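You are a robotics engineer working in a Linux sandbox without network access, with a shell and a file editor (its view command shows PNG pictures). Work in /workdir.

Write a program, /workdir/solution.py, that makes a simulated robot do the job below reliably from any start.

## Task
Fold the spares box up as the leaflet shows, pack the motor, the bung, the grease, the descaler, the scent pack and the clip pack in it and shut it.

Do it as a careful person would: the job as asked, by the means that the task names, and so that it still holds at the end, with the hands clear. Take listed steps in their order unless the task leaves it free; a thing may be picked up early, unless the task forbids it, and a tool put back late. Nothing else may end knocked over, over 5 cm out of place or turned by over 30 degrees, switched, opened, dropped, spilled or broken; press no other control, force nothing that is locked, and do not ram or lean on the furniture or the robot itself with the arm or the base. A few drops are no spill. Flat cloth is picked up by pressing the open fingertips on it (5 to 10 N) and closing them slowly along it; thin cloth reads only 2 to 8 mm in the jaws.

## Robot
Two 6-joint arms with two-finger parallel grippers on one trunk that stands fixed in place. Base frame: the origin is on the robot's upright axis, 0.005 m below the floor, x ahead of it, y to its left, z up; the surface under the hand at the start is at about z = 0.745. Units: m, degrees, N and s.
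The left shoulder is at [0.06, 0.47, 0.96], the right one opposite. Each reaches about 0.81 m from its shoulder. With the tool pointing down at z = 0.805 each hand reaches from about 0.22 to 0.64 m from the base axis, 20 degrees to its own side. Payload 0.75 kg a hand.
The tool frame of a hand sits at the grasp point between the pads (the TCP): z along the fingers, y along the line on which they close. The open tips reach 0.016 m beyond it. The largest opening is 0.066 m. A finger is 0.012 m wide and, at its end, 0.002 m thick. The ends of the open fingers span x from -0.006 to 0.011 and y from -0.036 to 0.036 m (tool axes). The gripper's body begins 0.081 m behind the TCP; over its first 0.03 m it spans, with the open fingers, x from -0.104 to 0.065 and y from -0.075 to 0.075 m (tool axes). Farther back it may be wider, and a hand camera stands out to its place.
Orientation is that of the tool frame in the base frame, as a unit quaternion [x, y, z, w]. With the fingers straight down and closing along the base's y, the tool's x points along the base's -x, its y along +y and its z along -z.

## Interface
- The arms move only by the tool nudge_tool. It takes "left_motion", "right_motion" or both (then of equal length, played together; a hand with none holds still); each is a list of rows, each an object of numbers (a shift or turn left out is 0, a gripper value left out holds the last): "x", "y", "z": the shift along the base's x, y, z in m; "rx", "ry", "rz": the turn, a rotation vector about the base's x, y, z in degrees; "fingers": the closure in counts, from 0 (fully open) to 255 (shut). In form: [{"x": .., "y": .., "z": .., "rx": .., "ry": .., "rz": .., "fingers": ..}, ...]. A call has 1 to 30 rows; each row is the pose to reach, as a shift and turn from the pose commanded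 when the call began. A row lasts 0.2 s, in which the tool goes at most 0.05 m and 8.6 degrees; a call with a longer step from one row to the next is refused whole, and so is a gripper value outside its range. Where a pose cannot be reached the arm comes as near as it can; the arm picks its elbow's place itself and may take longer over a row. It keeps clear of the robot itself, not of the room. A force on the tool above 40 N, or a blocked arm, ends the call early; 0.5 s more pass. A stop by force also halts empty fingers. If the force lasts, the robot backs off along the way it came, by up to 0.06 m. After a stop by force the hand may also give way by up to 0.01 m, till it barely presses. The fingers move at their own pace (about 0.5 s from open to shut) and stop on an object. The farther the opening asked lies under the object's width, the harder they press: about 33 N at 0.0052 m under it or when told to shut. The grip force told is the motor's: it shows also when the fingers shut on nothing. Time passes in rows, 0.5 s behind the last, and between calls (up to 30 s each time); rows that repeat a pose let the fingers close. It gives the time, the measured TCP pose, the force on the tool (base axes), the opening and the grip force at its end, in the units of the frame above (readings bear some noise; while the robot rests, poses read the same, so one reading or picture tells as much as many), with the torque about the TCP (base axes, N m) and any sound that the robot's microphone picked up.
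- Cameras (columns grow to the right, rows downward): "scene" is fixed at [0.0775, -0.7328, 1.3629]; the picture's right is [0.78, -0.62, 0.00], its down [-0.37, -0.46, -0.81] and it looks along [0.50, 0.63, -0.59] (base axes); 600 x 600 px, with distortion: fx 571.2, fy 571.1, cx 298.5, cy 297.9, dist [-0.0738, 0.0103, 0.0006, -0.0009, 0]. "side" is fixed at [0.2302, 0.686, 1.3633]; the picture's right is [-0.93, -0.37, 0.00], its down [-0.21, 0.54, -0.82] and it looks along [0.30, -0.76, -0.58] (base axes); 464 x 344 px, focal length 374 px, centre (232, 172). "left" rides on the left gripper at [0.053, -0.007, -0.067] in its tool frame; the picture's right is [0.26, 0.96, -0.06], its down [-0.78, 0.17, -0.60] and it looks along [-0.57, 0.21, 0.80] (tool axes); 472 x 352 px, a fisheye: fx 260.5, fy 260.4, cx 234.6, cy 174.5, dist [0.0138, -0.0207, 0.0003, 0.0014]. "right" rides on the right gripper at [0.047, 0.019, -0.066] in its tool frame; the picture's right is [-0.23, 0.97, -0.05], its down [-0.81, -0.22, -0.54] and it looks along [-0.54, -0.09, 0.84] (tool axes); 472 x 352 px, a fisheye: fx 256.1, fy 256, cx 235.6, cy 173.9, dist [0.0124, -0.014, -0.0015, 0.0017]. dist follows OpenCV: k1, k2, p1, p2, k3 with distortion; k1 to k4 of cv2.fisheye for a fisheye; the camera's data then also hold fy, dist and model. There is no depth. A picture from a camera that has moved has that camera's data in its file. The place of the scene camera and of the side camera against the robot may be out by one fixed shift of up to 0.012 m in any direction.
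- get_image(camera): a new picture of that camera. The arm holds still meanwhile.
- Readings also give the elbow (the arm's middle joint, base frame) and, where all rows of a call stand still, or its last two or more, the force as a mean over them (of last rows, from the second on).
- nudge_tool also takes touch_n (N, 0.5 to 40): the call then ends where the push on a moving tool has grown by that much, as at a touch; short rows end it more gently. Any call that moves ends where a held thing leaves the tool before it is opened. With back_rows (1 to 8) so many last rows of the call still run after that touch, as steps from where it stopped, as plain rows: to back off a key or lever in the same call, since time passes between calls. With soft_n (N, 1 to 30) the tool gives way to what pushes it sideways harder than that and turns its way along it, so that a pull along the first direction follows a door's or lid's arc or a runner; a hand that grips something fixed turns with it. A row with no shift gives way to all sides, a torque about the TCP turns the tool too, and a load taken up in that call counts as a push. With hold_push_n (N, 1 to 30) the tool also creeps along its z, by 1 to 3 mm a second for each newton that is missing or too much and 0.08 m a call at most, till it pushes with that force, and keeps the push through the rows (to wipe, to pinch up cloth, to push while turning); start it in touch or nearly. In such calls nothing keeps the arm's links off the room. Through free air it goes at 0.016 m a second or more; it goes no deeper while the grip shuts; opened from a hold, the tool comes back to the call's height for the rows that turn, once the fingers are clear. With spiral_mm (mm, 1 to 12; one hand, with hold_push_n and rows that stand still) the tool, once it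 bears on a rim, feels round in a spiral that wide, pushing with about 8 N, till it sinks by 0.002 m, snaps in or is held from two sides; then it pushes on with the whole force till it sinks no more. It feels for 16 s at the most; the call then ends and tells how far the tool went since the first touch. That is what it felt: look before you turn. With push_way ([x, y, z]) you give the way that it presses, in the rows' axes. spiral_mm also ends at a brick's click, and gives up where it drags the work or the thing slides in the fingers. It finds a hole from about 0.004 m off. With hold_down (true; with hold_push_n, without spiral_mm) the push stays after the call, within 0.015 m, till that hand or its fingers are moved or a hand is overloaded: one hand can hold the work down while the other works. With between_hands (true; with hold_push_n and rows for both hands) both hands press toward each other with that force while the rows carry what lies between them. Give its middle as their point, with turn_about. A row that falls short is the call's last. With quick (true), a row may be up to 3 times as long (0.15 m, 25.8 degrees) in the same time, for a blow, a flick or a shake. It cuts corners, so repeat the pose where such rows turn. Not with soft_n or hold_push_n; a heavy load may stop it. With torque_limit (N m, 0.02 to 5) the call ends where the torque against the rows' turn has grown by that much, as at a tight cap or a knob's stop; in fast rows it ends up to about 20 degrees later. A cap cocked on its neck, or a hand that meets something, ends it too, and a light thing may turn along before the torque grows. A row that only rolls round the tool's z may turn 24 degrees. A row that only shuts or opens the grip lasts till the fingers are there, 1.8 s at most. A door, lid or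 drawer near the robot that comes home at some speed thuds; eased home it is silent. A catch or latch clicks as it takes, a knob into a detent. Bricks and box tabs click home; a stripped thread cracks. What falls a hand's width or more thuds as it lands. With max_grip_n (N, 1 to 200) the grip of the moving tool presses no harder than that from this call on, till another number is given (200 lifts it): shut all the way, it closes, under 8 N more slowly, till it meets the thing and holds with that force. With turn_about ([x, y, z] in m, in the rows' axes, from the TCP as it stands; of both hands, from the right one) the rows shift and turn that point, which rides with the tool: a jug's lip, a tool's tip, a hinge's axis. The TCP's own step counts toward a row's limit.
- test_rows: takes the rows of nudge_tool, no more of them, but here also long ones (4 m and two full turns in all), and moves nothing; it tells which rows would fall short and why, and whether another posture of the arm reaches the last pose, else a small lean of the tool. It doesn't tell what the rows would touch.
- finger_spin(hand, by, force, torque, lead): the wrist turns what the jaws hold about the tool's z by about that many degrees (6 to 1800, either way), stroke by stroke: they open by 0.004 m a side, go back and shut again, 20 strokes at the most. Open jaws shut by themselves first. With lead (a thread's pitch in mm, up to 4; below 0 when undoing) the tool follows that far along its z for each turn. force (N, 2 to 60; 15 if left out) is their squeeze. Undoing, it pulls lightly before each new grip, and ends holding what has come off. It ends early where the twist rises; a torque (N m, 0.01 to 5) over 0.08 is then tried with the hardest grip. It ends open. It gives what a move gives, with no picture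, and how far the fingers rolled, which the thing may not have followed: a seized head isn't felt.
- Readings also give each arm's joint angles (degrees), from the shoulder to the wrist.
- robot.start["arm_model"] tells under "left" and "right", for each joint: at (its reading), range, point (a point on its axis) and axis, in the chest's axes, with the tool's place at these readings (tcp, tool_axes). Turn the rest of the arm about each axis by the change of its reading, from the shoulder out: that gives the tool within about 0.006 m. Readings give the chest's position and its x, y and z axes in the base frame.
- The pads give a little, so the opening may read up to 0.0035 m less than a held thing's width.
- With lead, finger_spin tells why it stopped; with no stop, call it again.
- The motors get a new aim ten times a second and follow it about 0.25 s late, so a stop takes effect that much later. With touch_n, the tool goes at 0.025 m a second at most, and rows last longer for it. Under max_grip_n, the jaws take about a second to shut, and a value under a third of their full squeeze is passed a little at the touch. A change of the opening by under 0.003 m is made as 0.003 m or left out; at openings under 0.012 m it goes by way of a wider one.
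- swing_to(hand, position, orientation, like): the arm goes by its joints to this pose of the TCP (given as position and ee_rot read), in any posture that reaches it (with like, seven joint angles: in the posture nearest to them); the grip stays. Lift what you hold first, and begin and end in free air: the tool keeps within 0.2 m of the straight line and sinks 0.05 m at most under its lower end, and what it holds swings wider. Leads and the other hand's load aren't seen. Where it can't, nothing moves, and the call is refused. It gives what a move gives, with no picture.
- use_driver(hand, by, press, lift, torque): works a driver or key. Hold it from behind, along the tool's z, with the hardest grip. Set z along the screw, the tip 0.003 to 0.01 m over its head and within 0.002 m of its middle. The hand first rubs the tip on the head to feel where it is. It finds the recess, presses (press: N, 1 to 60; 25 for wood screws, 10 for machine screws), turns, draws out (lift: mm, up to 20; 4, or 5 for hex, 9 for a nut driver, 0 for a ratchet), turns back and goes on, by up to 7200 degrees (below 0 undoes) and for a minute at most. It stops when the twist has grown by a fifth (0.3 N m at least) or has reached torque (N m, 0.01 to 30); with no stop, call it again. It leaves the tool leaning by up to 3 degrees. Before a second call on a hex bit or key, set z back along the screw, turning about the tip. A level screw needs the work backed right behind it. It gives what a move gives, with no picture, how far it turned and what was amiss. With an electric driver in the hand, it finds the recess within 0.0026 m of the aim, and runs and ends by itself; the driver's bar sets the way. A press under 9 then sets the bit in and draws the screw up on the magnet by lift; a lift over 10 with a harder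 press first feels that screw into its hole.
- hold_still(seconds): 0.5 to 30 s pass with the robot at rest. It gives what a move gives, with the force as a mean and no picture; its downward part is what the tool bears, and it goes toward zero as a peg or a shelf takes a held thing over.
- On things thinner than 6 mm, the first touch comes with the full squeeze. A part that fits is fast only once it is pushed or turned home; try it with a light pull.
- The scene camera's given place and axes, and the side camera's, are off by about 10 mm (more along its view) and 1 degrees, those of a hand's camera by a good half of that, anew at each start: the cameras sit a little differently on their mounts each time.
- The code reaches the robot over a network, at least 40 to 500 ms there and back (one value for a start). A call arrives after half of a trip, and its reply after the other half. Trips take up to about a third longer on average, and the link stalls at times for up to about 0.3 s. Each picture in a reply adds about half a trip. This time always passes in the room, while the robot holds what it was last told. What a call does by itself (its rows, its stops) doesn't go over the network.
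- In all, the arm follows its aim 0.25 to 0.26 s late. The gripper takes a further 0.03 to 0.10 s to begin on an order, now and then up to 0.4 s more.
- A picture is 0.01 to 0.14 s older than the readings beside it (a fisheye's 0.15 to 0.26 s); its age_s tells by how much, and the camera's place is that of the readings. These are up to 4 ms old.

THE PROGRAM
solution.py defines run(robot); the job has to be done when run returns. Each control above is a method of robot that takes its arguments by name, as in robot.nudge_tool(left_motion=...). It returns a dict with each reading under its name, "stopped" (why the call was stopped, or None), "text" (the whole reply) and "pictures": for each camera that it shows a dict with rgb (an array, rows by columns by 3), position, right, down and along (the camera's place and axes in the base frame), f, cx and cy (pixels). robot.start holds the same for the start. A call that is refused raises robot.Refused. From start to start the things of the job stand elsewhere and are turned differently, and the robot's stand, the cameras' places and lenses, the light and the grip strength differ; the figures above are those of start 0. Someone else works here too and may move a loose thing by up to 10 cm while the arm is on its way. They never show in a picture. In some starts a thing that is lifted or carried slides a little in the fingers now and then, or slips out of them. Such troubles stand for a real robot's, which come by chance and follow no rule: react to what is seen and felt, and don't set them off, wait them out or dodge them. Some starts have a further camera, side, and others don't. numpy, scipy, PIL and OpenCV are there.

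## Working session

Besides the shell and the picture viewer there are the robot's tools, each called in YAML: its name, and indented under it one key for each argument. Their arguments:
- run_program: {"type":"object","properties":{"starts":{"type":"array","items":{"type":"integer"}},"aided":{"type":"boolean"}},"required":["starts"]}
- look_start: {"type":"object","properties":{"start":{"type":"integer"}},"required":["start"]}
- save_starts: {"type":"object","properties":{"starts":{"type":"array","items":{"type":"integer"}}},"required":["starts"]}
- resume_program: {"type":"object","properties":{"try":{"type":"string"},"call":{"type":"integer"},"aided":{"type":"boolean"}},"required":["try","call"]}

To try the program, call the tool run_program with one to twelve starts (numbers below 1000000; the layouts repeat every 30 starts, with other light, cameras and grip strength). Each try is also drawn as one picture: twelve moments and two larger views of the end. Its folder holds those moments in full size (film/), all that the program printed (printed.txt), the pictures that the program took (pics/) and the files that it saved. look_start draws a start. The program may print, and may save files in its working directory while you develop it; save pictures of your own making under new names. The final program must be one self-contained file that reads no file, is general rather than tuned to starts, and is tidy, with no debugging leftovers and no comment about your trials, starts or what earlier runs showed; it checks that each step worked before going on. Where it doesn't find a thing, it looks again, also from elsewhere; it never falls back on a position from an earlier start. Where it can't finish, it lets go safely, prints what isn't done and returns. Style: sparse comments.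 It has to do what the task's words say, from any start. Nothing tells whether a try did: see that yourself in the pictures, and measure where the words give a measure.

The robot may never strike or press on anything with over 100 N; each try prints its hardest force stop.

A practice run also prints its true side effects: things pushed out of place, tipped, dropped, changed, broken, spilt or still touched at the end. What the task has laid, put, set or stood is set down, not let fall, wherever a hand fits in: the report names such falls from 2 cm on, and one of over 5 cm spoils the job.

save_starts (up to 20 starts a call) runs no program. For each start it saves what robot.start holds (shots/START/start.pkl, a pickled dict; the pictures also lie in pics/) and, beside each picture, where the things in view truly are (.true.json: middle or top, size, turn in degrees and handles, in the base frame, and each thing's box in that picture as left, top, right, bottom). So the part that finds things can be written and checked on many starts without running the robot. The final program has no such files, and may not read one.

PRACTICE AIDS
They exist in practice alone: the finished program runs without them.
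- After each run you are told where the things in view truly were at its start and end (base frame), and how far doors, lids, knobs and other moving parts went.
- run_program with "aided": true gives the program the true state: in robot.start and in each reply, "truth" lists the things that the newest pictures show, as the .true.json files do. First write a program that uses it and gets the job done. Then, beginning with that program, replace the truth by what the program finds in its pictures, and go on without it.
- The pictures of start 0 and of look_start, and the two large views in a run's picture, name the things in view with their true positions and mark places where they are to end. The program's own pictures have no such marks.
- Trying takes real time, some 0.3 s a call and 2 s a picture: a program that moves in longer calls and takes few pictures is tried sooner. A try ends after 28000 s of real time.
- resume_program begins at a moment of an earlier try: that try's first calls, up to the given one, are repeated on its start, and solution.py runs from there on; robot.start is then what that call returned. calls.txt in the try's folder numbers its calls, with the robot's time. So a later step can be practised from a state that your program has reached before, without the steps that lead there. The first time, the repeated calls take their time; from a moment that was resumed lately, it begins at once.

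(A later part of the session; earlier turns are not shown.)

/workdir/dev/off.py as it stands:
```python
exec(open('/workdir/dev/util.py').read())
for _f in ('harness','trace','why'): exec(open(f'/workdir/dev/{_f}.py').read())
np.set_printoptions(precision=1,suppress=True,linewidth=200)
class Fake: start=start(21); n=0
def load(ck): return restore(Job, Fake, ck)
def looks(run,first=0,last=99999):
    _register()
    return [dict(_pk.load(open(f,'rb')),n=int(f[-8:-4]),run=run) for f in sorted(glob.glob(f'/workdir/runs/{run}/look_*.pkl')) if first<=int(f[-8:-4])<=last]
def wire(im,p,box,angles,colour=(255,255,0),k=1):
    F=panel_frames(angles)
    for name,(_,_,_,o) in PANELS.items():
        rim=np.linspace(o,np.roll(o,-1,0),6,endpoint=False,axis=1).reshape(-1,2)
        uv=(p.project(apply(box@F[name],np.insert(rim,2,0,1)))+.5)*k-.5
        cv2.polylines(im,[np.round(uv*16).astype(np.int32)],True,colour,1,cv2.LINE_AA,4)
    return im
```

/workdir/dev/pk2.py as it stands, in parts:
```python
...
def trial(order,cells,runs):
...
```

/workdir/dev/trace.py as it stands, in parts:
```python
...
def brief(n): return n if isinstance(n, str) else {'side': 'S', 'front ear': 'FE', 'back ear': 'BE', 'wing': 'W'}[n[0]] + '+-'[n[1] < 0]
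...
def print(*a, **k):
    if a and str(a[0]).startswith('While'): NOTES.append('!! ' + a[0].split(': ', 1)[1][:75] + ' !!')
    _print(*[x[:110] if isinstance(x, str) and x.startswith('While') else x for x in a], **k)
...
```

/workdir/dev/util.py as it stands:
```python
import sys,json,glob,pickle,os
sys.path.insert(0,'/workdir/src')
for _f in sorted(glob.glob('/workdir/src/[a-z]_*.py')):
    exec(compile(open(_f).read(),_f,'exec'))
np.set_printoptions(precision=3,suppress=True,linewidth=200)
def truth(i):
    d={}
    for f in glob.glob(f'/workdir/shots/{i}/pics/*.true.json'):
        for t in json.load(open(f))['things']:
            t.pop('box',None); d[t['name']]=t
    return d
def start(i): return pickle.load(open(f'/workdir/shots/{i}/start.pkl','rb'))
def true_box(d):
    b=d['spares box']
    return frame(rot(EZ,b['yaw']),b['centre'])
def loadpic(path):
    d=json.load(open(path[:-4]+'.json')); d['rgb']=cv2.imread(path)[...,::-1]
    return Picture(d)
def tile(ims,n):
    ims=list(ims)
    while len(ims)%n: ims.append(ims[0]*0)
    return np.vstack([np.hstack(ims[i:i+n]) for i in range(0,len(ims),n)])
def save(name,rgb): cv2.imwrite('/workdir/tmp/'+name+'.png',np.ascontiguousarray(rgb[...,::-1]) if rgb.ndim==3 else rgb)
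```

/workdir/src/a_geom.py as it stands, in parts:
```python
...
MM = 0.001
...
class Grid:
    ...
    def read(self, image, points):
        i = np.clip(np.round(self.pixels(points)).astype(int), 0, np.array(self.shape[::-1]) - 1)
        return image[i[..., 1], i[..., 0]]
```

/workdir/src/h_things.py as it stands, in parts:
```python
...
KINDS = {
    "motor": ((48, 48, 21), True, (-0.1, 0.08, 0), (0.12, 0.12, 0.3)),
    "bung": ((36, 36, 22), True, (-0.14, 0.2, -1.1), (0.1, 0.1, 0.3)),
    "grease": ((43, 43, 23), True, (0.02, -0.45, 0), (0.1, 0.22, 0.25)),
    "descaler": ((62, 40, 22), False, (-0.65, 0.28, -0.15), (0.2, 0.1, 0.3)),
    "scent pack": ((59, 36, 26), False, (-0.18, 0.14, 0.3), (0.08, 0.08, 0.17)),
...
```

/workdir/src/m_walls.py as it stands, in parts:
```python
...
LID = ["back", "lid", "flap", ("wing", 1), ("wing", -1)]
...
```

```bash
cd /workdir && export OMP_NUM_THREADS=1; cat > tmp/q10.py <<'E'
__name__='x'
exec(open('/workdir/dev/pk2.py').read())
ALL=[r for r in sorted(glob.glob("runs/07[01]_*")+glob.glob("runs/068_*")) if "pack clip" in open(r+"/trace.txt").read()]
N={k[:2]:k for k in KINDS}; parts=[p.split(':') for p in "mo:0,42 bu:54,36 gr:-51,36 de:3,-18 sc:51,-36 cl:-48,-39".split()]
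trial([p[0] for p in parts],{N[p[0]]:eval(p[1]) for p in parts},ALL)
E
python3 tmp/q10.py
```

```text
33 l-0.0 l-0.3 r-1.3 r-0.5(6) *r-2.6(57) *l-4.1(6)
34 r-0.4 l-0.1 l-0.2 r-0.9(-3) *l-2.7(57) r-0.7(-54)
35 l-0.0 r-0.3 l-0.5 r-0.8(-3) l-0.9(57) r-1.0(-54)
38 r-0.1 l-0.2 r-0.3 l-1.5(-3) r-0.2(51) l-1.0(-54)
40 l-0.0 l-0.2 *r-1.0 r-0.4(3) l-1.8(54) r-1.1(-48)
43 l-0.0 l-0.1 l-0.4 l-0.3(3) r-1.1(51) r-1.9(-48)
44 r-0.1 l-0.2 r-0.8 l-0.6(3) r-1.7(54) l-1.1(-48)
48 l-0.1 r-0.3 r-0.5 r-0.7(-3) l-0.9(51) l-1.2(-54)
49 r-0.1 l-0.2 r-0.7 l-0.6(3) r-2.2(57) *l-0.7(-48)
50 l-0.7 r-0.3 r-0.8 l-0.6(3) l-2.2(57) *r-0.5(-48)
51 l-0.0 l-0.1 r-0.7 l-0.4(3) *r-1.6(54) r-1.3(-48)
52 r-0.1 l-0.1 l-0.7 r-0.5(3) l-2.3(57) r-0.7(-48)
54 r-0.0 l-2.1 r-0.1 r-0.3(3) *l-6.7(-45) *l-5.9(-45)
56 r-0.1 l-0.2 r-0.8 l-0.3(3) r-1.7(54) l-2.1(-48)
57 r-0.2 l-0.1 l-0.4 r-0.4(3) r-0.5(57) l-0.6(-60)
58 l-0.5 r-0.2 r-0.4 r-0.8(-3) l-1.3(57) l-1.6(-60)
59 l-0.0 r-0.6 l-0.4 r-0.5(3) r-1.0(57) l-0.3(-51)
66 l-0.0 l-0.2 r-1.2 l-0.4(3) r-2.2(57) r-0.5(-48)
75 r-0.1 r-0.5 l-1.4 l-0.4(3) l-1.8(54) r-1.1(-48)
```

```bash
cd /workdir && export OMP_NUM_THREADS=1; sed -i 's/for p in "mo.*".split()\]/for p in sys.argv[1].split()]/' tmp/q10.py; python3 tmp/q10.py "mo:0,45 bu:54,36 gr:-51,36 de:0,-15 sc:51,-39 cl:-51,-39" | cut -d' ' -f1,5-; grep " pack " runs/071_start54/trace.txt | cut -c1-70
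```

```text
33 r-0.6(6) *r-2.7(57) *l-4.1(6)
34 r-0.9(-6) *l-2.7(54) r-0.7(-57)
35 r-0.8(-6) l-0.8(51) r-1.0(-57)
38 l-1.5(0) r-0.4(57) l-0.9(-51)
40 r-0.5(0) l-1.8(51) r-2.2(-51)
43 l-0.3(0) r-1.1(51) *r-1.9(-51)
44 l-0.5(0) r-1.2(51) l-2.2(-51)
48 r-0.8(-6) l-0.9(51) l-1.2(-57)
49 l-0.5(0) r-1.1(54) *l-1.5(-51)
50 l-0.3(0) l-1.7(51) *r-1.4(-51)
51 l-0.4(0) *r-0.9(51) *r-4.0(0)
52 r-0.6(0) l-1.5(54) r-1.8(-51)
54 r-0.3(0) *l-6.7(-48) *l-5.8(-48)
56 l-0.3(0) r-1.8(51) *l-4.0(0)
57 r-0.4(0) r-0.3(54) l-0.7(-51)
58 r-0.8(-6) l-1.3(51) l-2.2(-54)
59 r-0.6(0) r-0.6(54) l-0.3(-54)
66 l-0.4(0) r-1.4(54) r-1.5(-51)
75 l-0.3(0) l-1.8(51) *r-4.0(0)
#60 set_aside clip pack L-0.0 [438 -113 -9]
#77 set_aside scent pack L-0.0 [438 -113 -9]
#440 pack motor R-0.1 [400 11 4]
#461 pack bung L-0.1 [400 11 4]
#479 pack grease R-0.7 [400 11 4]
#497 pack descaler R-0.8 !! the descaler is not where it was !! [400 1
#504 pack descaler R-1.5 [400 10 4]
#521 pack descaler R-0.0 [400 10 4]
#536 pack scent pack L-1.4 [400 10 4]
#556 pack clip pack L-2.1 [400 10 4]
```

```bash
cd /workdir && export OMP_NUM_THREADS=1; cat > tmp/q11.py <<'E'
exec(open('/workdir/dev/off.py').read())
for n in (440,536):
    j=load(f'071_start54/ck_{n}.pkl'); print([(t.name[:2],*(t.pose[:2,3]/MM).round().tolist()) for t in j.scene.things],{brief(k):round(j.scene.angles[k]) for k in LID})
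E
python3 tmp/q11.py; grep -A1 -E "lock_front|#497" runs/071_start54/trace.txt | cut -c1-150; n=440; python3 dev/fit.py 071_start54:440
```

```text
[('gr', 529.0, -356.0), ('de', 640.0, -242.0), ('mo', 469.0, -398.0), ('cl', 495.0, 430.0), ('sc', 480.0, 535.0), ('bu', 390.0, 460.0)] {'back': 32, 'lid': 0, 'flap': 0, 'W+': 0, 'W-': 0}
[('cl', 495.0, 430.0), ('sc', 480.0, 535.0), ('mo', 397.0, 50.0), ('bu', 452.0, 47.0), ('gr', 344.0, 40.0), ('de', 402.0, -20.0)] {'back': 31, 'lid': 0, 'flap': 1, 'W+': 1, 'W-': -2}
#409 lock_front 26 R-0.3 [396 12 4] rim=90 inner=90
#421 raise_back  R-0.0 L-0.3 [400 11 4] back=32
--
#497 pack descaler R-0.8 !! the descaler is not where it was !! [400 11 4]
#502 recover  [400 10 4]
440 ['tip_and_sweep', '_traced_inspect'] {'back': (55, 32)} rate 1403 vs expected 1195
```

View /workdir/tmp/a.png

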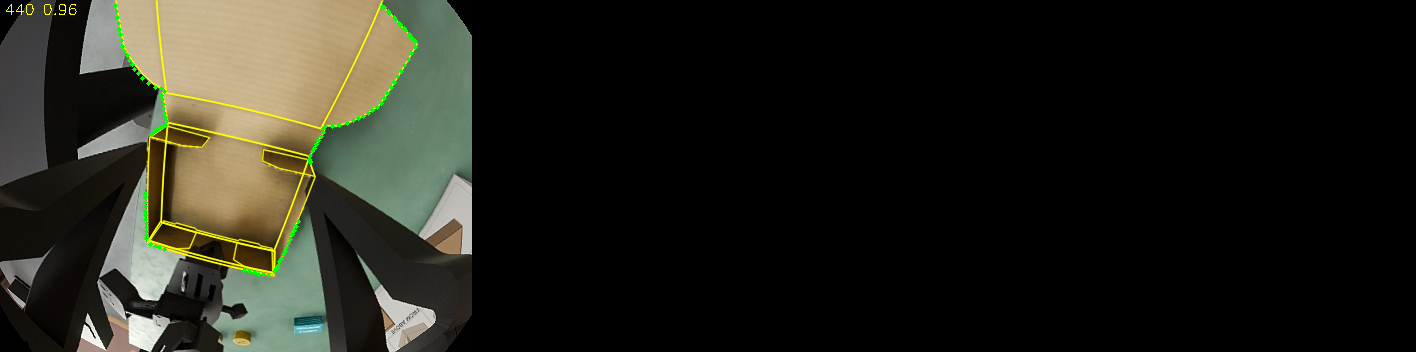

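```bash
cd /workdir && ls && ls src dev && grep -n "CELLS" -A8 src/k_pack.py | head -60 && cat dev/build.sh dev/x.py
```

```text
__pycache__
dev
pics
runs
shots
solution.py
src
src_old1
src_old2
src_old3
src_old4
src_old5
start0
tmp
dev:
aid.py
build.sh
close.py
dry.py
ed.py
fail.py
film.py
fit.py
fit0.py
harness.py
lagan.py
lead.py
lf.py
lg.py
lid.py
mont.py
off.py
old
pk.py
pk2.py
reach.py
rect.py
roll.py
shorts.py
sm.py
st.py
sv.py
sv2.py
tdata.py
th.py
tips.py
told.py
tools.py
top.py
top2.py
top3.py
tr.py
trace.py
trs.py
tv.py
util.py
vw.py
why.py
x.py
x2.py

src:
a_geom.py
b_kin.py
c_box.py
d_arms.py
e_blank.py
f_plan.py
g_survey.py
h_things.py
i_track.py
j_strokes.py
k_pack.py
l_shift.py
m_walls.py
n_lid.py
z_job.py
1:CELLS = {"motor": (0, 38), "bung": (54, 34), "grease": (-54, 34),
2-         "descaler": (0, -30), "scent pack": (51, -30), "clip pack": (-51, -30)}
3-PACKING_FLOOR = Grid((-0.078, -0.066), (0.079, 0.071), 3 * MM)
4-PAD = np.array([3, 0, 9]) * MM
5-GENTLE_GRIP = 10
6-WORK_ROOM = 0.075
7-
8-
9-def off_blank(box, points):
--
57:        merits = 60 * np.minimum(room - 0.012, 0) - 40 * np.linalg.norm(places[:, :2, 3] - np.multiply(CELLS[thing.name], MM), axis=1)
58-        merits -= places[:, 0, 0] + 100 * ((room < 4 * MM) | ((rim[..., :2] < floor[0]) | (rim[..., :2] > floor[-1])).any((1, 2)))
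59-        options = [(t.pose @ shift(t.size[2] * EZ), -4) for t in scene.things
60-                   if t.packed and not t.rounded and t.pose[2, 3] + t.size[2] + thing.size[2] < scene.table + 0.048]
61-        while merits.max() > -50 and len(options) < 6:
62-            best = places[merits.argmax()]
63-            options.append((scene.box @ best, merits.max()))
64-            merits[apart(places, best)[0] < 0.002 + 0.003 * len(options)] = -100
65-        return options
#!/bin/bash
cd /workdir
for f in src/[a-z]_*.py; do cat $f; printf '\n\n'; done > solution.py
if [ -n "$1" ]; then cat dev/harness.py "$@" >> solution.py; else python3 - <<'P'
s=open('/workdir/solution.py').read().rstrip()+'\n'; open('/workdir/solution.py','w').write(s)
P
fi
python3 -m py_compile solution.py
def experiment(robot):
    go(robot, minutes=80)
```

```bash
cd /workdir && python3 - <<'P'
p='src/k_pack.py'
s=open(p).read()
old='''CELLS = {"motor": (0, 38), "bung": (54, 34), "grease": (-54, 34),
         "descaler": (0, -30), "scent pack": (51, -30), "clip pack": (-51, -30)}'''
new='''CELLS = {"motor": (0, 42), "bung": (54, 36), "grease": (-51, 36),
         "descaler": (3, -18), "scent pack": (51, -36), "clip pack": (-48, -39)}'''
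assert old in s
open(p,'w').write(s.replace(old,new))
P
rm -rf src_old6; cp -r src src_old6; dev/build.sh dev/trace.py dev/x.py && wc -l solution.py && (time OMP_NUM_THREADS=1 timeout 500 python3 dev/dry.py 4 | tail -5)
```

```text
2914 solution.py
== 4 x400/400 miss 6: push>5 L-1.6; push>1 L-2.2; packscentpack L-4.2; | 15 s cpu, 1244 s sim
real	0m16.485s
user	0m14.930s
sys	0m1.538s
```

run_program:
  starts: [64,67,69,72,87,89,96,81]

```text
start 64: the program ran to its end; ended at 1959 s after 692 calls; force stops 0; side effects: none; picture: runs/073_start64/film.png
truly, at the start (base frame, m): spares box middle [0.48, 0.002, 0.743], turned 6.0 degrees; motor middle [0.584, -0.396, 0.756], turned -173.0 degrees; spares box inside top [0.479, 0.003, 0.744], turned 6.0 degrees; bung middle [0.609, 0.478, 0.752], turned -38.0 degrees; grease middle [0.486, 0.399, 0.752], turned -113.0 degrees; descaler middle [0.516, -0.324, 0.753], turned 49.0 degrees; scent pack middle [0.656, 0.149, 0.754], turned -162.0 degrees; clip pack middle [0.598, -0.25, 0.75], turned -141.0 degrees; spares box left lid wing middle [0.35, 0.201, 0.743], turned to 0.0 degrees (shut 90.0, open 0.0); spares box left front ear middle [0.375, -0.118, 0.743], turned to -0.0 degrees (shut 90.0, open 0.0); spares box left back ear middle [0.352, 0.095, 0.743], turned to 0.0 degrees (shut 90.0, open 0.0); spares box left side middle [0.363, -0.011, 0.743], turned to 0.0 degrees (shut 90.0, open 0.0); spares box lid middle [0.457, 0.21, 0.743], turned to 0.0 degrees (shut 90.0, open 0.0); spares box back wall middle [0.468, 0.108, 0.743], turned to -0.0 degrees (shut 90.0, open 0.0); spares box wall top middle [0.494, -0.134, 0.743], turned to -0.0 degrees (shut 90.0, open 0.0); spares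 box front wall middle [0.491, -0.105, 0.743], turned to -0.0 degrees (shut 90.0, open 0.0)
truly, at the end (base frame, m): spares box middle [0.389, 0.01, 0.743], turned 1.0 degrees; motor middle [0.389, 0.053, 0.759], turned -111.0 degrees; spares box inside top [0.389, 0.012, 0.744], turned 1.0 degrees; bung middle [0.441, 0.046, 0.755], turned -35.0 degrees; grease middle [0.334, 0.039, 0.755], turned -87.0 degrees; descaler middle [0.394, -0.012, 0.756], turned 94.0 degrees; scent pack middle [0.445, -0.023, 0.757], turned -88.0 degrees; clip pack middle [0.34, -0.024, 0.753], turned 92.0 degrees; spares box back wall middle [0.387, 0.093, 0.769], turned to 87.5 degrees (shut 90.0, open 0.0); spares box left back ear middle [0.324, 0.087, 0.769], turned to 90.0 degrees (shut 90.0, open 0.0); spares box wall top middle [0.39, -0.069, 0.794], turned to 84.7 degrees (shut 90.0, open 0.0); spares box right back ear middle [0.451, 0.089, 0.769], turned to 89.7 degrees (shut 90.0, open 0.0); spares box front wall middle [0.39, -0.072, 0.769], turned to 89.5 degrees (shut 90.0, open 0.0); spares box left front ear middle [0.328, -0.07, 0.769], turned to 89.6 degrees (shut 90.0, open 0.0); spares box inner wall middle [0.39, -0.065, 0.769], turned to 94.4 degrees (shut 90.0, open 0.0); spares box lid flap middle [0.39, -0.06, 0.773], turned to 87.4 degrees (shut 90.0, open 0.0)
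truly, parts that move: spares box left lid wing turns from 90 (shut) to 0 (open) degrees: 0 at the start, -0.4 to 161.6 on the way, 90.5 at the end; spares box left front ear turns from 90 (shut) to 0 (open) degrees: -0 at the start, -19.6 to 156.8 on the way, 89.6 at the end; spares box left back ear turns from 90 (shut) to 0 (open) degrees: 0 at the start, -19.1 to 164.7 on the way, 90 at the end; spares box left side turns from 90 (shut) to 0 (open) degrees: 0 at the start, 0 to 142.6 on the way, 89.5 at the end; spares box lid turns from 90 (shut) to 0 (open) degrees: 0 at the start, -2.1 to 92.4 on the way, 92.3 at the end; spares box back wall turns from 90 (shut) to 0 (open) degrees: -0 at the start, -0.8 to 90.6 on the way, 87.5 at the end; spares box wall top turns from 90 (shut) to 0 (open) degrees: -0 at the start, -0 to 97.5 on the way, 84.7 at the end; spares box front wall turns from 90 (shut) to 0 (open) degrees: -0 at the start, -3.8 to 90.7 on the way, 89.5 at the end
While raising the front wall: the box was not made out
DONE
end call 692 sim 1959.1
real time 3153

start 67: the program ran to its end; ended at 1896 s after 638 calls; force stops 0; side effects: none; picture: runs/073_start67/film.png
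truly, at the start (base frame, m): spares box middle [0.439, 0.125, 0.738], turned -160.0 degrees; motor middle [0.368, -0.149, 0.753], turned -162.0 degrees; spares box inside top [0.439, 0.124, 0.74], turned -160.0 degrees; bung middle [0.561, 0.364, 0.748], turned 156.0 degrees; grease middle [0.292, 0.389, 0.748], turned -93.0 degrees; descaler middle [0.625, -0.367, 0.747], turned -46.0 degrees; scent pack middle [0.382, -0.268, 0.749], turned -18.0 degrees; clip pack middle [0.537, 0.473, 0.745], turned 51.0 degrees; spares box inner wall middle [0.383, 0.28, 0.738], turned to -0.0 degrees (shut 90.0, open 0.0); spares box wall top middle [0.393, 0.253, 0.738], turned to -0.0 degrees (shut 90.0, open 0.0); spares box front wall middle [0.402, 0.226, 0.738], turned to -0.0 degrees (shut 90.0, open 0.0); spares box right front ear middle [0.292, 0.187, 0.738], turned to -0.0 degrees (shut 90.0, open 0.0); spares box left front ear middle [0.513, 0.266, 0.738], turned to -0.0 degrees (shut 90.0, open 0.0); spares box right side middle [0.328, 0.086, 0.738], turned to 0.0 degrees (shut 90.0, open 0.0); spares box left side middle [0.549, 0.165, 0.738], turned to 0.0 degrees (shut 90.0, open 0.0); spares box right back ear middle [0.365, -0.015, 0.738], turned to 0.0 degrees (shut 90.0, open 0.0)
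truly, at the end (base frame, m): spares box middle [0.398, -0.012, 0.738], turned 177.0 degrees; motor middle [0.398, -0.055, 0.756], turned -146.0 degrees; spares box inside top [0.398, -0.014, 0.74], turned 177.0 degrees; bung middle [0.342, -0.048, 0.751], turned 137.0 degrees; grease middle [0.45, -0.053, 0.751], turned 23.0 degrees; descaler middle [0.398, 0.008, 0.75], turned 90.0 degrees; scent pack middle [0.347, 0.018, 0.752], turned 86.0 degrees; clip pack middle [0.448, 0.022, 0.748], turned 88.0 degrees; spares box wall top middle [0.402, 0.066, 0.789], turned to 88.2 degrees (shut 90.0, open 0.0); spares box back wall middle [0.394, -0.095, 0.764], turned to 87.5 degrees (shut 90.0, open 0.0); spares box right back ear middle [0.331, -0.087, 0.764], turned to 90.2 degrees (shut 90.0, open 0.0); spares box right front ear middle [0.34, 0.069, 0.764], turned to 89.6 degrees (shut 90.0, open 0.0); spares box front wall middle [0.402, 0.069, 0.764], turned to 89.4 degrees (shut 90.0, open 0.0); spares box left back ear middle [0.457, -0.094, 0.764], turned to 90.3 degrees (shut 90.0, open 0.0); spares box lid flap middle [0.402, 0.058, 0.771], turned to 88.2 degrees (shut 90.0, open 0.0); spares box inner wall middle [0.402, 0.062, 0.764], turned to 91.0 degrees (shut 90.0, open 0.0)
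truly, parts that move: spares box inner wall turns from 90 (shut) to 0 (open) degrees: -0 at the start, -0 to 108.5 on the way, 91 at the end; spares box wall top turns from 90 (shut) to 0 (open) degrees: -0 at the start, -0 to 97.6 on the way, 88.2 at the end; spares box front wall turns from 90 (shut) to 0 (open) degrees: -0 at the start, -2.5 to 90.6 on the way, 89.4 at the end; spares box right front ear turns from 90 (shut) to 0 (open) degrees: -0 at the start, -26.6 to 154.2 on the way, 89.6 at the end; spares box left front ear turns from 90 (shut) to 0 (open) degrees: -0 at the start, -14.8 to 155 on the way, 89.6 at the end; spares box right side turns from 90 (shut) to 0 (open) degrees: 0 at the start, 0 to 145.9 on the way, 89.5 at the end; spares box left side turns from 90 (shut) to 0 (open) degrees: 0 at the start, 0 to 140.8 on the way, 89.5 at the end; spares box right back ear turns from 90 (shut) to 0 (open) degrees: 0 at the start, -26.5 to 164.9 on the way, 90.2 at the end
DONE
end call 638 sim 1896.2
real time 3039

start 69: the program ran to its end; ended at 2183 s after 758 calls; force stops 1, the hardest at 40 N; side effects: none; picture: runs/073_start69/film.png
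truly, at the start (base frame, m): spares box middle [0.418, 0.032, 0.743], turned 30.0 degrees; motor middle [0.4, -0.255, 0.756], turned -109.0 degrees; spares box inside top [0.417, 0.033, 0.744], turned 30.0 degrees; bung middle [0.418, 0.424, 0.752], turned -152.0 degrees; grease middle [0.54, 0.238, 0.752], turned -14.0 degrees; descaler middle [0.611, 0.452, 0.753], turned -144.0 degrees; scent pack middle [0.362, -0.318, 0.754], turned -29.0 degrees; clip pack middle [0.643, -0.133, 0.749], turned 63.0 degrees; spares box left side middle [0.316, -0.027, 0.743], turned to 0.0 degrees (shut 90.0, open 0.0); spares box lid middle [0.314, 0.213, 0.743], turned to -0.0 degrees (shut 90.0, open 0.0); spares box left front ear middle [0.37, -0.12, 0.743], turned to -0.0 degrees (shut 90.0, open 0.0); spares box back wall middle [0.365, 0.125, 0.743], turned to -0.0 degrees (shut 90.0, open 0.0); spares box left lid wing middle [0.22, 0.163, 0.743], turned to 0.0 degrees (shut 90.0, open 0.0); spares box left back ear middle [0.263, 0.066, 0.743], turned to 0.0 degrees (shut 90.0, open 0.0); spares box right lid wing middle [0.405, 0.269, 0.743], turned to 0.0 degrees (shut 90.0, open 0.0); spares box lid flap middle [0.265, 0.298, 0.743], turned to 0.0 degrees (shut 90.0, open 0.0)
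truly, at the end (base frame, m): spares box middle [0.414, 0.001, 0.743], turned 3.0 degrees; motor middle [0.41, 0.044, 0.759], turned 104.0 degrees; spares box inside top [0.413, 0.003, 0.744], turned 3.0 degrees; bung middle [0.465, 0.044, 0.755], turned -3.0 degrees; grease middle [0.356, 0.032, 0.755], turned -52.0 degrees; descaler middle [0.416, -0.018, 0.756], turned 92.0 degrees; scent pack middle [0.468, -0.029, 0.757], turned -87.0 degrees; clip pack middle [0.365, -0.034, 0.752], turned 93.0 degrees; spares box wall top middle [0.417, -0.077, 0.794], turned to 89.1 degrees (shut 90.0, open 0.0); spares box left front ear middle [0.355, -0.08, 0.768], turned to 89.6 degrees (shut 90.0, open 0.0); spares box back wall middle [0.41, 0.084, 0.768], turned to 87.5 degrees (shut 90.0, open 0.0); spares box left back ear middle [0.347, 0.076, 0.768], turned to 90.0 degrees (shut 90.0, open 0.0); spares box front wall middle [0.417, -0.081, 0.768], turned to 89.4 degrees (shut 90.0, open 0.0); spares box inner wall middle [0.417, -0.074, 0.769], turned to 90.1 degrees (shut 90.0, open 0.0); spares box lid flap middle [0.417, -0.069, 0.773], turned to 87.3 degrees (shut 90.0, open 0.0); spares box right back ear middle [0.473, 0.082, 0.768], turned to 89.8 degrees (shut 90.0, open 0.0)
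truly, parts that move: spares box left side turns from 90 (shut) to 0 (open) degrees: 0 at the start, 0 to 144.9 on the way, 89.5 at the end; spares box lid turns from 90 (shut) to 0 (open) degrees: -0 at the start, -1.3 to 92.4 on the way, 92.3 at the end; spares box left front ear turns from 90 (shut) to 0 (open) degrees: -0 at the start, -23.9 to 154.2 on the way, 89.6 at the end; spares box back wall turns from 90 (shut) to 0 (open) degrees: -0 at the start, -0.3 to 90.6 on the way, 87.5 at the end; spares box left lid wing turns from 90 (shut) to 0 (open) degrees: 0 at the start, 0 to 159.4 on the way, 90.2 at the end; spares box left back ear turns from 90 (shut) to 0 (open) degrees: 0 at the start, -23.7 to 164.4 on the way, 90 at the end; spares box right lid wing turns from 90 (shut) to 0 (open) degrees: 0 at the start, 0 to 160.7 on the way, 92 at the end; spares box lid flap turns from 90 (shut) to 0 (open) degrees: 0 at the start, 0 to 134.5 on the way, 87.3 at the end
While packing the bung: the bung is not where it was
While creasing the wings: stopped in row 16 (left hand): the force on the tool passed its limit at 40 N (the r
DONE
end call 758 sim 2182.4
real time 3409

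start 72: the program ran to its end; ended at 2285 s after 795 calls; force stops 0; side effects: none; picture: runs/073_start72/film.png
truly, at the start (base frame, m): spares box middle [0.384, 0.04, 0.751], turned 50.0 degrees; motor middle [0.53, -0.308, 0.763], turned 166.0 degrees; spares box inside top [0.382, 0.042, 0.752], turned 50.0 degrees; bung middle [0.263, 0.486, 0.76], turned -56.0 degrees; grease middle [0.303, 0.359, 0.76], turned -151.0 degrees; descaler middle [0.521, -0.195, 0.76], turned 168.0 degrees; scent pack middle [0.325, 0.484, 0.761], turned -68.0 degrees; clip pack middle [0.409, -0.255, 0.758], turned 7.0 degrees; spares box left front ear middle [0.391, -0.118, 0.751], turned to -0.0 degrees (shut 90.0, open 0.0); spares box left side middle [0.308, -0.05, 0.751], turned to 0.0 degrees (shut 90.0, open 0.0); spares box front wall middle [0.466, -0.028, 0.751], turned to -0.0 degrees (shut 90.0, open 0.0); spares box wall top middle [0.488, -0.047, 0.751], turned to -0.0 degrees (shut 90.0, open 0.0); spares box left back ear middle [0.227, 0.019, 0.751], turned to 0.0 degrees (shut 90.0, open 0.0); spares box inner wall middle [0.51, -0.065, 0.751], turned to -0.0 degrees (shut 90.0, open 0.0); spares box right lid wing middle [0.289, 0.258, 0.751], turned to 0.0 degrees (shut 90.0, open 0.0); spares box right back ear middle [0.376, 0.199, 0.751], turned to 0.0 degrees (shut 90.0, open 0.0)
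truly, at the end (base frame, m): spares box middle [0.409, -0.013, 0.751], turned 1.0 degrees; motor middle [0.407, 0.027, 0.766], turned -42.0 degrees; spares box inside top [0.409, -0.012, 0.752], turned 1.0 degrees; bung middle [0.465, 0.019, 0.763], turned 80.0 degrees; grease middle [0.355, 0.018, 0.763], turned -111.0 degrees; descaler middle [0.411, -0.037, 0.763], turned -89.0 degrees; scent pack middle [0.458, -0.045, 0.764], turned 90.0 degrees; clip pack middle [0.359, -0.05, 0.761], turned 91.0 degrees; spares box wall top middle [0.41, -0.092, 0.802], turned to 87.3 degrees (shut 90.0, open 0.0); spares box left front ear middle [0.348, -0.093, 0.776], turned to 89.6 degrees (shut 90.0, open 0.0); spares box front wall middle [0.41, -0.095, 0.776], turned to 89.4 degrees (shut 90.0, open 0.0); spares box inner wall middle [0.41, -0.088, 0.777], turned to 91.9 degrees (shut 90.0, open 0.0); spares box lid flap middle [0.41, -0.084, 0.78], turned to 87.1 degrees (shut 90.0, open 0.0); spares box right front ear middle [0.473, -0.091, 0.776], turned to 89.6 degrees (shut 90.0, open 0.0); spares box back wall middle [0.408, 0.069, 0.776], turned to 87.7 degrees (shut 90.0, open 0.0); spares box left back ear middle [0.345, 0.064, 0.776], turned to 90.9 degrees (shut 90.0, open 0.0)
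truly, parts that move: spares box left front ear turns from 90 (shut) to 0 (open) degrees: -0 at the start, -25.4 to 153.8 on the way, 89.6 at the end; spares box left side turns from 90 (shut) to 0 (open) degrees: 0 at the start, 0 to 145.5 on the way, 89.5 at the end; spares box front wall turns from 90 (shut) to 0 (open) degrees: -0 at the start, -2.9 to 90.6 on the way, 89.4 at the end; spares box wall top turns from 90 (shut) to 0 (open) degrees: -0 at the start, -0 to 97.5 on the way, 87.3 at the end; spares box left back ear turns from 90 (shut) to 0 (open) degrees: 0 at the start, -25.3 to 164.8 on the way, 90.9 at the end; spares box inner wall turns from 90 (shut) to 0 (open) degrees: -0 at the start, -0 to 109.1 on the way, 91.9 at the end; spares box right lid wing turns from 90 (shut) to 0 (open) degrees: 0 at the start, 0 to 158.7 on the way, 90.4 at the end; spares box right back ear turns from 90 (shut) to 0 (open) degrees: 0 at the start, -17 to 165.1 on the way, 90.9 at the end
While making room: the descaler is not where it was
DONE
end call 795 sim 2284.9
real time 3548

start 87: the program ran to its end; ended at 1783 s after 641 calls; force stops 0; side effects: none; picture: runs/073_start87/film.png
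truly, at the start (base frame, m): spares box middle [0.446, 0.0, 0.743], turned -19.0 degrees; motor middle [0.328, -0.28, 0.757], turned -156.0 degrees; spares box inside top [0.446, 0.001, 0.744], turned -19.0 degrees; bung middle [0.517, 0.531, 0.752], turned 174.0 degrees; grease middle [0.552, 0.4, 0.753], turned 17.0 degrees; descaler middle [0.456, -0.313, 0.753], turned -124.0 degrees; scent pack middle [0.412, -0.216, 0.755], turned -19.0 degrees; clip pack middle [0.34, 0.51, 0.751], turned 7.0 degrees; spares box left lid wing middle [0.415, 0.236, 0.743], turned to 0.0 degrees (shut 90.0, open 0.0); spares box left front ear middle [0.3, -0.063, 0.743], turned to -0.0 degrees (shut 90.0, open 0.0); spares box front wall middle [0.41, -0.101, 0.743], turned to -0.0 degrees (shut 90.0, open 0.0); spares box left side middle [0.335, 0.038, 0.743], turned to 0.0 degrees (shut 90.0, open 0.0); spares box wall top middle [0.401, -0.129, 0.743], turned to -0.0 degrees (shut 90.0, open 0.0); spares box left back ear middle [0.37, 0.139, 0.743], turned to 0.0 degrees (shut 90.0, open 0.0); spares box inner wall middle [0.391, -0.156, 0.743], turned to -0.0 degrees (shut 90.0, open 0.0); spares box lid middle [0.514, 0.197, 0.743], turned to 0.0 degrees (shut 90.0, open 0.0)
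truly, at the end (base frame, m): spares box middle [0.398, 0.002, 0.743], turned 2.0 degrees; motor middle [0.397, 0.043, 0.76], turned 46.0 degrees; spares box inside top [0.398, 0.004, 0.744], turned 2.0 degrees; bung middle [0.449, 0.037, 0.755], turned -64.0 degrees; grease middle [0.344, 0.031, 0.756], turned -26.0 degrees; descaler middle [0.405, -0.022, 0.756], turned 88.0 degrees; scent pack middle [0.455, -0.023, 0.758], turned 92.0 degrees; clip pack middle [0.349, -0.033, 0.754], turned 91.0 degrees; spares box wall top middle [0.4, -0.077, 0.794], turned to 84.9 degrees (shut 90.0, open 0.0); spares box back wall middle [0.396, 0.084, 0.768], turned to 89.8 degrees (shut 90.0, open 0.0); spares box left front ear middle [0.338, -0.078, 0.769], turned to 89.6 degrees (shut 90.0, open 0.0); spares box left back ear middle [0.332, 0.078, 0.769], turned to 89.9 degrees (shut 90.0, open 0.0); spares box front wall middle [0.4, -0.08, 0.768], turned to 89.5 degrees (shut 90.0, open 0.0); spares box inner wall middle [0.4, -0.073, 0.769], turned to 94.2 degrees (shut 90.0, open 0.0); spares box lid flap middle [0.4, -0.069, 0.767], turned to 88.0 degrees (shut 90.0, open 0.0); spares box right back ear middle [0.459, 0.082, 0.769], turned to 89.6 degrees (shut 90.0, open 0.0)
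truly, parts that move: spares box left lid wing turns from 90 (shut) to 0 (open) degrees: 0 at the start, 0 to 161.5 on the way, 91.5 at the end; spares box left front ear turns from 90 (shut) to 0 (open) degrees: -0 at the start, -26.7 to 153.6 on the way, 89.6 at the end; spares box front wall turns from 90 (shut) to 0 (open) degrees: -0 at the start, -2.4 to 90.6 on the way, 89.5 at the end; spares box left side turns from 90 (shut) to 0 (open) degrees: 0 at the start, 0 to 145.9 on the way, 89.5 at the end; spares box wall top turns from 90 (shut) to 0 (open) degrees: -0 at the start, -0 to 98 on the way, 84.9 at the end; spares box left back ear turns from 90 (shut) to 0 (open) degrees: 0 at the start, -26.7 to 164.1 on the way, 89.9 at the end; spares box inner wall turns from 90 (shut) to 0 (open) degrees: -0 at the start, -0 to 109.8 on the way, 94.2 at the end; spares box lid turns from 90 (shut) to 0 (open) degrees: 0 at the start, -2.1 to 92.2 on the way, 92.2 at the end
DONE
end call 641 sim 1782.8
real time 2935

start 89: the program ran to its end; ended at 2907 s after 820 calls; force stops 0; side effects: none; picture: runs/073_start89/film.png
truly, at the start (base frame, m): spares box middle [0.388, 0.036, 0.744], turned 10.0 degrees; motor middle [0.566, 0.422, 0.757], turned -169.0 degrees; spares box inside top [0.388, 0.038, 0.745], turned 10.0 degrees; bung middle [0.359, -0.385, 0.753], turned 51.0 degrees; grease middle [0.359, 0.398, 0.754], turned 70.0 degrees; descaler middle [0.548, -0.265, 0.754], turned -168.0 degrees; scent pack middle [0.395, -0.291, 0.755], turned -154.0 degrees; clip pack middle [0.511, 0.358, 0.751], turned 176.0 degrees; spares box lid middle [0.353, 0.242, 0.744], turned to 0.0 degrees (shut 90.0, open 0.0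); spares box right lid wing middle [0.457, 0.264, 0.744], turned to 0.0 degrees (shut 90.0, open 0.0); spares box lid flap middle [0.336, 0.338, 0.744], turned to 0.0 degrees (shut 90.0, open 0.0); spares box back wall middle [0.37, 0.142, 0.744], turned to -0.0 degrees (shut 90.0, open 0.0); spares box left lid wing middle [0.247, 0.228, 0.744], turned to 0.0 degrees (shut 90.0, open 0.0); spares box right back ear middle [0.485, 0.161, 0.744], turned to 0.0 degrees (shut 90.0, open 0.0); spares box left front ear middle [0.291, -0.09, 0.744], turned to -0.0 degrees (shut 90.0, open 0.0); spares box inner wall middle [0.416, -0.126, 0.744], turned to -0.0 degrees (shut 90.0, open 0.0)
truly, at the end (base frame, m): spares box middle [0.463, -0.2, 0.744], turned 15.0 degrees; motor middle [0.509, -0.156, 0.781], turned 168.0 degrees; spares box inside top [0.463, -0.198, 0.745], turned 15.0 degrees; bung middle [0.507, -0.156, 0.756], turned -40.0 degrees; grease middle [0.404, -0.179, 0.757], turned 14.0 degrees; descaler middle [0.472, -0.216, 0.757], turned 105.0 degrees; scent pack middle [0.526, -0.217, 0.758], turned 102.0 degrees; clip pack middle [0.423, -0.248, 0.754], turned -76.0 degrees; spares box lid flap middle [0.417, -0.022, 0.917], turned to 70.1 degrees (shut 90.0, open 0.0); spares box left lid wing middle [0.34, -0.08, 0.845], turned to 84.1 degrees (shut 90.0, open 0.0); spares box lid middle [0.422, -0.042, 0.833], turned to 38.2 degrees (shut 90.0, open 0.0); spares box right lid wing middle [0.51, -0.036, 0.845], turned to 89.8 degrees (shut 90.0, open 0.0); spares box left back ear middle [0.382, -0.142, 0.77], turned to 93.1 degrees (shut 90.0, open 0.0); spares box back wall middle [0.437, -0.098, 0.755], turned to 24.6 degrees (shut 90.0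, open 0.0); spares box right back ear middle [0.505, -0.109, 0.77], turned to 92.6 degrees (shut 90.0, open 0.0); spares box left side middle [0.374, -0.223, 0.77], turned to 89.0 degrees (shut 90.0, open 0.0)
truly, parts that move: spares box lid turns from 90 (shut) to 0 (open) degrees: 0 at the start, -2.5 to 90.3 on the way, 38.2 at the end; spares box right lid wing turns from 90 (shut) to 0 (open) degrees: 0 at the start, 0 to 162 on the way, 89.8 at the end; spares box lid flap turns from 90 (shut) to 0 (open) degrees: 0 at the start, 0 to 133.3 on the way, 70.1 at the end; spares box back wall turns from 90 (shut) to 0 (open) degrees: -0 at the start, -0.1 to 90.6 on the way, 24.6 at the end; spares box left lid wing turns from 90 (shut) to 0 (open) degrees: 0 at the start, -1.7 to 157.9 on the way, 84.1 at the end; spares box right back ear turns from 90 (shut) to 0 (open) degrees: 0 at the start, -4.1 to 164.5 on the way, 92.6 at the end; spares box left front ear turns from 90 (shut) to 0 (open) degrees: -0 at the start, -17.4 to 154.1 on the way, 89.6 at the end; spares box inner wall turns from 90 (shut) to 0 (open) degrees: -0 at the start, -0 to 108.6 on the way, 92.2 at the end
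While creasing the sides: the left arm did not get to its place
While packing the motor: the motor is not where it was
While shutting the lid: the box was not made out
While shutting the lid: the box was not made out
While shutting the lid: the box is not where it was
While shutting the lid: there is no room for the hand
While shutting the lid: there is no room for the hand
While shutting the lid: there is no room for the hand
While shutting the lid: there is no room for the hand
While shutting the lid: there is no room for the hand
While shutting the lid: there is no room for the hand
While shutting the lid: there is no room for the hand
While shutting the lid: there is no room for the hand
halt at 820
end call 820 sim 2905.9
real time 4819

start 96: the program ran to its end; ended at 2007 s after 685 calls; force stops 1, the hardest at 40 N; side effects: none; picture: runs/073_start96/film.png
truly, at the start (base frame, m): spares box middle [0.436, -0.074, 0.741], turned -16.0 degrees; motor middle [0.591, 0.278, 0.754], turned -99.0 degrees; spares box inside top [0.437, -0.072, 0.742], turned -16.0 degrees; bung middle [0.345, 0.268, 0.75], turned -150.0 degrees; grease middle [0.329, -0.358, 0.751], turned 41.0 degrees; descaler middle [0.372, 0.404, 0.751], turned -113.0 degrees; scent pack middle [0.627, -0.24, 0.752], turned 36.0 degrees; clip pack middle [0.424, -0.437, 0.748], turned -45.0 degrees; spares box inner wall middle [0.392, -0.233, 0.741], turned to -0.0 degrees (shut 90.0, open 0.0); spares box wall top middle [0.4, -0.205, 0.741], turned to -0.0 degrees (shut 90.0, open 0.0); spares box front wall middle [0.407, -0.177, 0.741], turned to -0.0 degrees (shut 90.0, open 0.0); spares box left front ear middle [0.295, -0.146, 0.741], turned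 to -0.0 degrees (shut 90.0, open 0.0); spares box left back ear middle [0.352, 0.06, 0.741], turned to 0.0 degrees (shut 90.0, open 0.0); spares box left lid wing middle [0.391, 0.159, 0.741], turned to 0.0 degrees (shut 90.0, open 0.0); spares box right front ear middle [0.52, -0.209, 0.741], turned to -0.0 degrees (shut 90.0, open 0.0); spares box left side middle [0.323, -0.042, 0.741], turned to 0.0 degrees (shut 90.0, open 0.0)
truly, at the end (base frame, m): spares box middle [0.404, -0.004, 0.741], turned 0.0 degrees; motor middle [0.405, 0.04, 0.757], turned -164.0 degrees; spares box inside top [0.404, -0.003, 0.742], turned 0.0 degrees; bung middle [0.457, 0.03, 0.753], turned 23.0 degrees; grease middle [0.346, 0.027, 0.754], turned 179.0 degrees; descaler middle [0.404, -0.028, 0.754], turned -92.0 degrees; scent pack middle [0.458, -0.034, 0.755], turned 87.0 degrees; clip pack middle [0.352, -0.04, 0.751], turned -91.0 degrees; spares box wall top middle [0.404, -0.083, 0.792], turned to 88.7 degrees (shut 90.0, open 0.0); spares box left front ear middle [0.341, -0.083, 0.767], turned to 89.6 degrees (shut 90.0, open 0.0); spares box front wall middle [0.404, -0.086, 0.766], turned to 89.4 degrees (shut 90.0, open 0.0); spares box back wall middle [0.403, 0.078, 0.766], turned to 87.5 degrees (shut 90.0, open 0.0); spares box left back ear middle [0.34, 0.074, 0.767], turned to 89.9 degrees (shut 90.0, open 0.0); spares box lid flap middle [0.404, -0.075, 0.773], turned to 87.8 degrees (shut 90.0, open 0.0); spares box inner wall middle [0.404, -0.079, 0.767], turned to 90.5 degrees (shut 90.0, open 0.0); spares box right front ear middle [0.466, -0.083, 0.767], turned to 89.6 degrees (shut 90.0, open 0.0)
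truly, parts that move: spares box inner wall turns from 90 (shut) to 0 (open) degrees: -0 at the start, -0 to 108.7 on the way, 90.5 at the end; spares box wall top turns from 90 (shut) to 0 (open) degrees: -0 at the start, -0 to 97.7 on the way, 88.7 at the end; spares box front wall turns from 90 (shut) to 0 (open) degrees: -0 at the start, -2.6 to 90.6 on the way, 89.4 at the end; spares box left front ear turns from 90 (shut) to 0 (open) degrees: -0 at the start, -25.3 to 154.9 on the way, 89.6 at the end; spares box left back ear turns from 90 (shut) to 0 (open) degrees: 0 at the start, -25.1 to 163.9 on the way, 89.9 at the end; spares box left lid wing turns from 90 (shut) to 0 (open) degrees: 0 at the start, 0 to 157.3 on the way, 89.8 at the end; spares box right front ear turns from 90 (shut) to 0 (open) degrees: -0 at the start, -10.7 to 154.3 on the way, 89.6 at the end; spares box left side turns from 90 (shut) to 0 (open) degrees: 0 at the start, 0 to 145.4 on the way, 89.5 at the end
While shutting the lid: stopped in row 7 (left hand): the force on the tool passed its limit at 40 N (the read
DONE
end call 685 sim 2006.7
real time 3302

start 81: the program ran to its end; ended at 1740 s after 656 calls; force stops 0; side effects: none; picture: runs/073_start81/film.png
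truly, at the start (base frame, m): spares box middle [0.398, 0.012, 0.747], turned -2.0 degrees; motor middle [0.555, 0.48, 0.76], turned 17.0 degrees; spares box inside top [0.398, 0.013, 0.748], turned -2.0 degrees; bung middle [0.4, 0.423, 0.756], turned 64.0 degrees; grease middle [0.532, -0.232, 0.756], turned 166.0 degrees; descaler middle [0.581, 0.314, 0.757], turned 69.0 degrees; scent pack middle [0.711, -0.208, 0.758], turned 161.0 degrees; clip pack middle [0.424, -0.312, 0.754], turned -153.0 degrees; spares box left back ear middle [0.285, 0.123, 0.747], turned to 0.0 degrees (shut 90.0, open 0.0); spares box left lid wing middle [0.299, 0.228, 0.747], turned to 0.0 degrees (shut 90.0, open 0.0); spares box back wall middle [0.402, 0.119, 0.747], turned to -0.0 degrees (shut 90.0, open 0.0); spares box lid middle [0.405, 0.221, 0.747], turned to 0.0 degrees (shut 90.0, open 0.0); spares box left side middle [0.28, 0.016, 0.747], turned to -0.0 degrees (shut 90.0, open 0.0); spares box lid flap middle [0.409, 0.318, 0.747], turned to 0.0 degrees (shut 90.0, open 0.0); spares box right lid wing middle [0.512, 0.22, 0.747], turned to 0.0 degrees (shut 90.0, open 0.0); spares box right back ear middle [0.518, 0.114, 0.747], turned to 0.0 degrees (shut 90.0, open 0.0)
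truly, at the end (base frame, m): spares box middle [0.404, 0.013, 0.747], turned 3.0 degrees; motor middle [0.402, 0.055, 0.763], turned -40.0 degrees; spares box inside top [0.404, 0.014, 0.748], turned 3.0 degrees; bung middle [0.454, 0.051, 0.759], turned -83.0 degrees; grease middle [0.346, 0.032, 0.759], turned -40.0 degrees; descaler middle [0.409, -0.007, 0.76], turned -87.0 degrees; scent pack middle [0.461, -0.02, 0.761], turned 93.0 degrees; clip pack middle [0.357, -0.023, 0.757], turned -87.0 degrees; spares box back wall middle [0.4, 0.095, 0.772], turned to 87.5 degrees (shut 90.0, open 0.0); spares box wall top middle [0.408, -0.066, 0.798], turned to 85.6 degrees (shut 90.0, open 0.0); spares box left back ear middle [0.337, 0.087, 0.773], turned to 89.7 degrees (shut 90.0, open 0.0); spares box left front ear middle [0.346, -0.069, 0.773], turned to 89.6 degrees (shut 90.0, open 0.0); spares box front wall middle [0.409, -0.069, 0.772], turned to 89.5 degrees (shut 90.0, open 0.0); spares box right back ear middle [0.463, 0.094, 0.773], turned to 89.9 degrees (shut 90.0, open 0.0); spares box inner wall middle [0.408, -0.062, 0.773], turned to 93.6 degrees (shut 90.0, open 0.0); spares box lid flap middle [0.408, -0.058, 0.778], turned to 87.7 degrees (shut 90.0, open 0.0)
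truly, parts that move: spares box left back ear turns from 90 (shut) to 0 (open) degrees: 0 at the start, -23.6 to 164.8 on the way, 89.7 at the end; spares box left lid wing turns from 90 (shut) to 0 (open) degrees: 0 at the start, 0 to 162.4 on the way, 92.4 at the end; spares box back wall turns from 90 (shut) to 0 (open) degrees: -0 at the start, -0.2 to 90.5 on the way, 87.5 at the end; spares box lid turns from 90 (shut) to 0 (open) degrees: 0 at the start, -2.5 to 92.1 on the way, 92 at the end; spares box left side turns from 90 (shut) to 0 (open) degrees: -0 at the start, -0 to 144.8 on the way, 89.5 at the end; spares box lid flap turns from 90 (shut) to 0 (open) degrees: 0 at the start, 0 to 134.3 on the way, 87.7 at the end; spares box right lid wing turns from 90 (shut) to 0 (open) degrees: 0 at the start, -0.4 to 159.3 on the way, 90.3 at the end; spares box right back ear turns from 90 (shut) to 0 (open) degrees: 0 at the start, -15 to 165.7 on the way, 89.9 at the end
NOT DONE
end call 656 sim 1739.9
real time 2849
```

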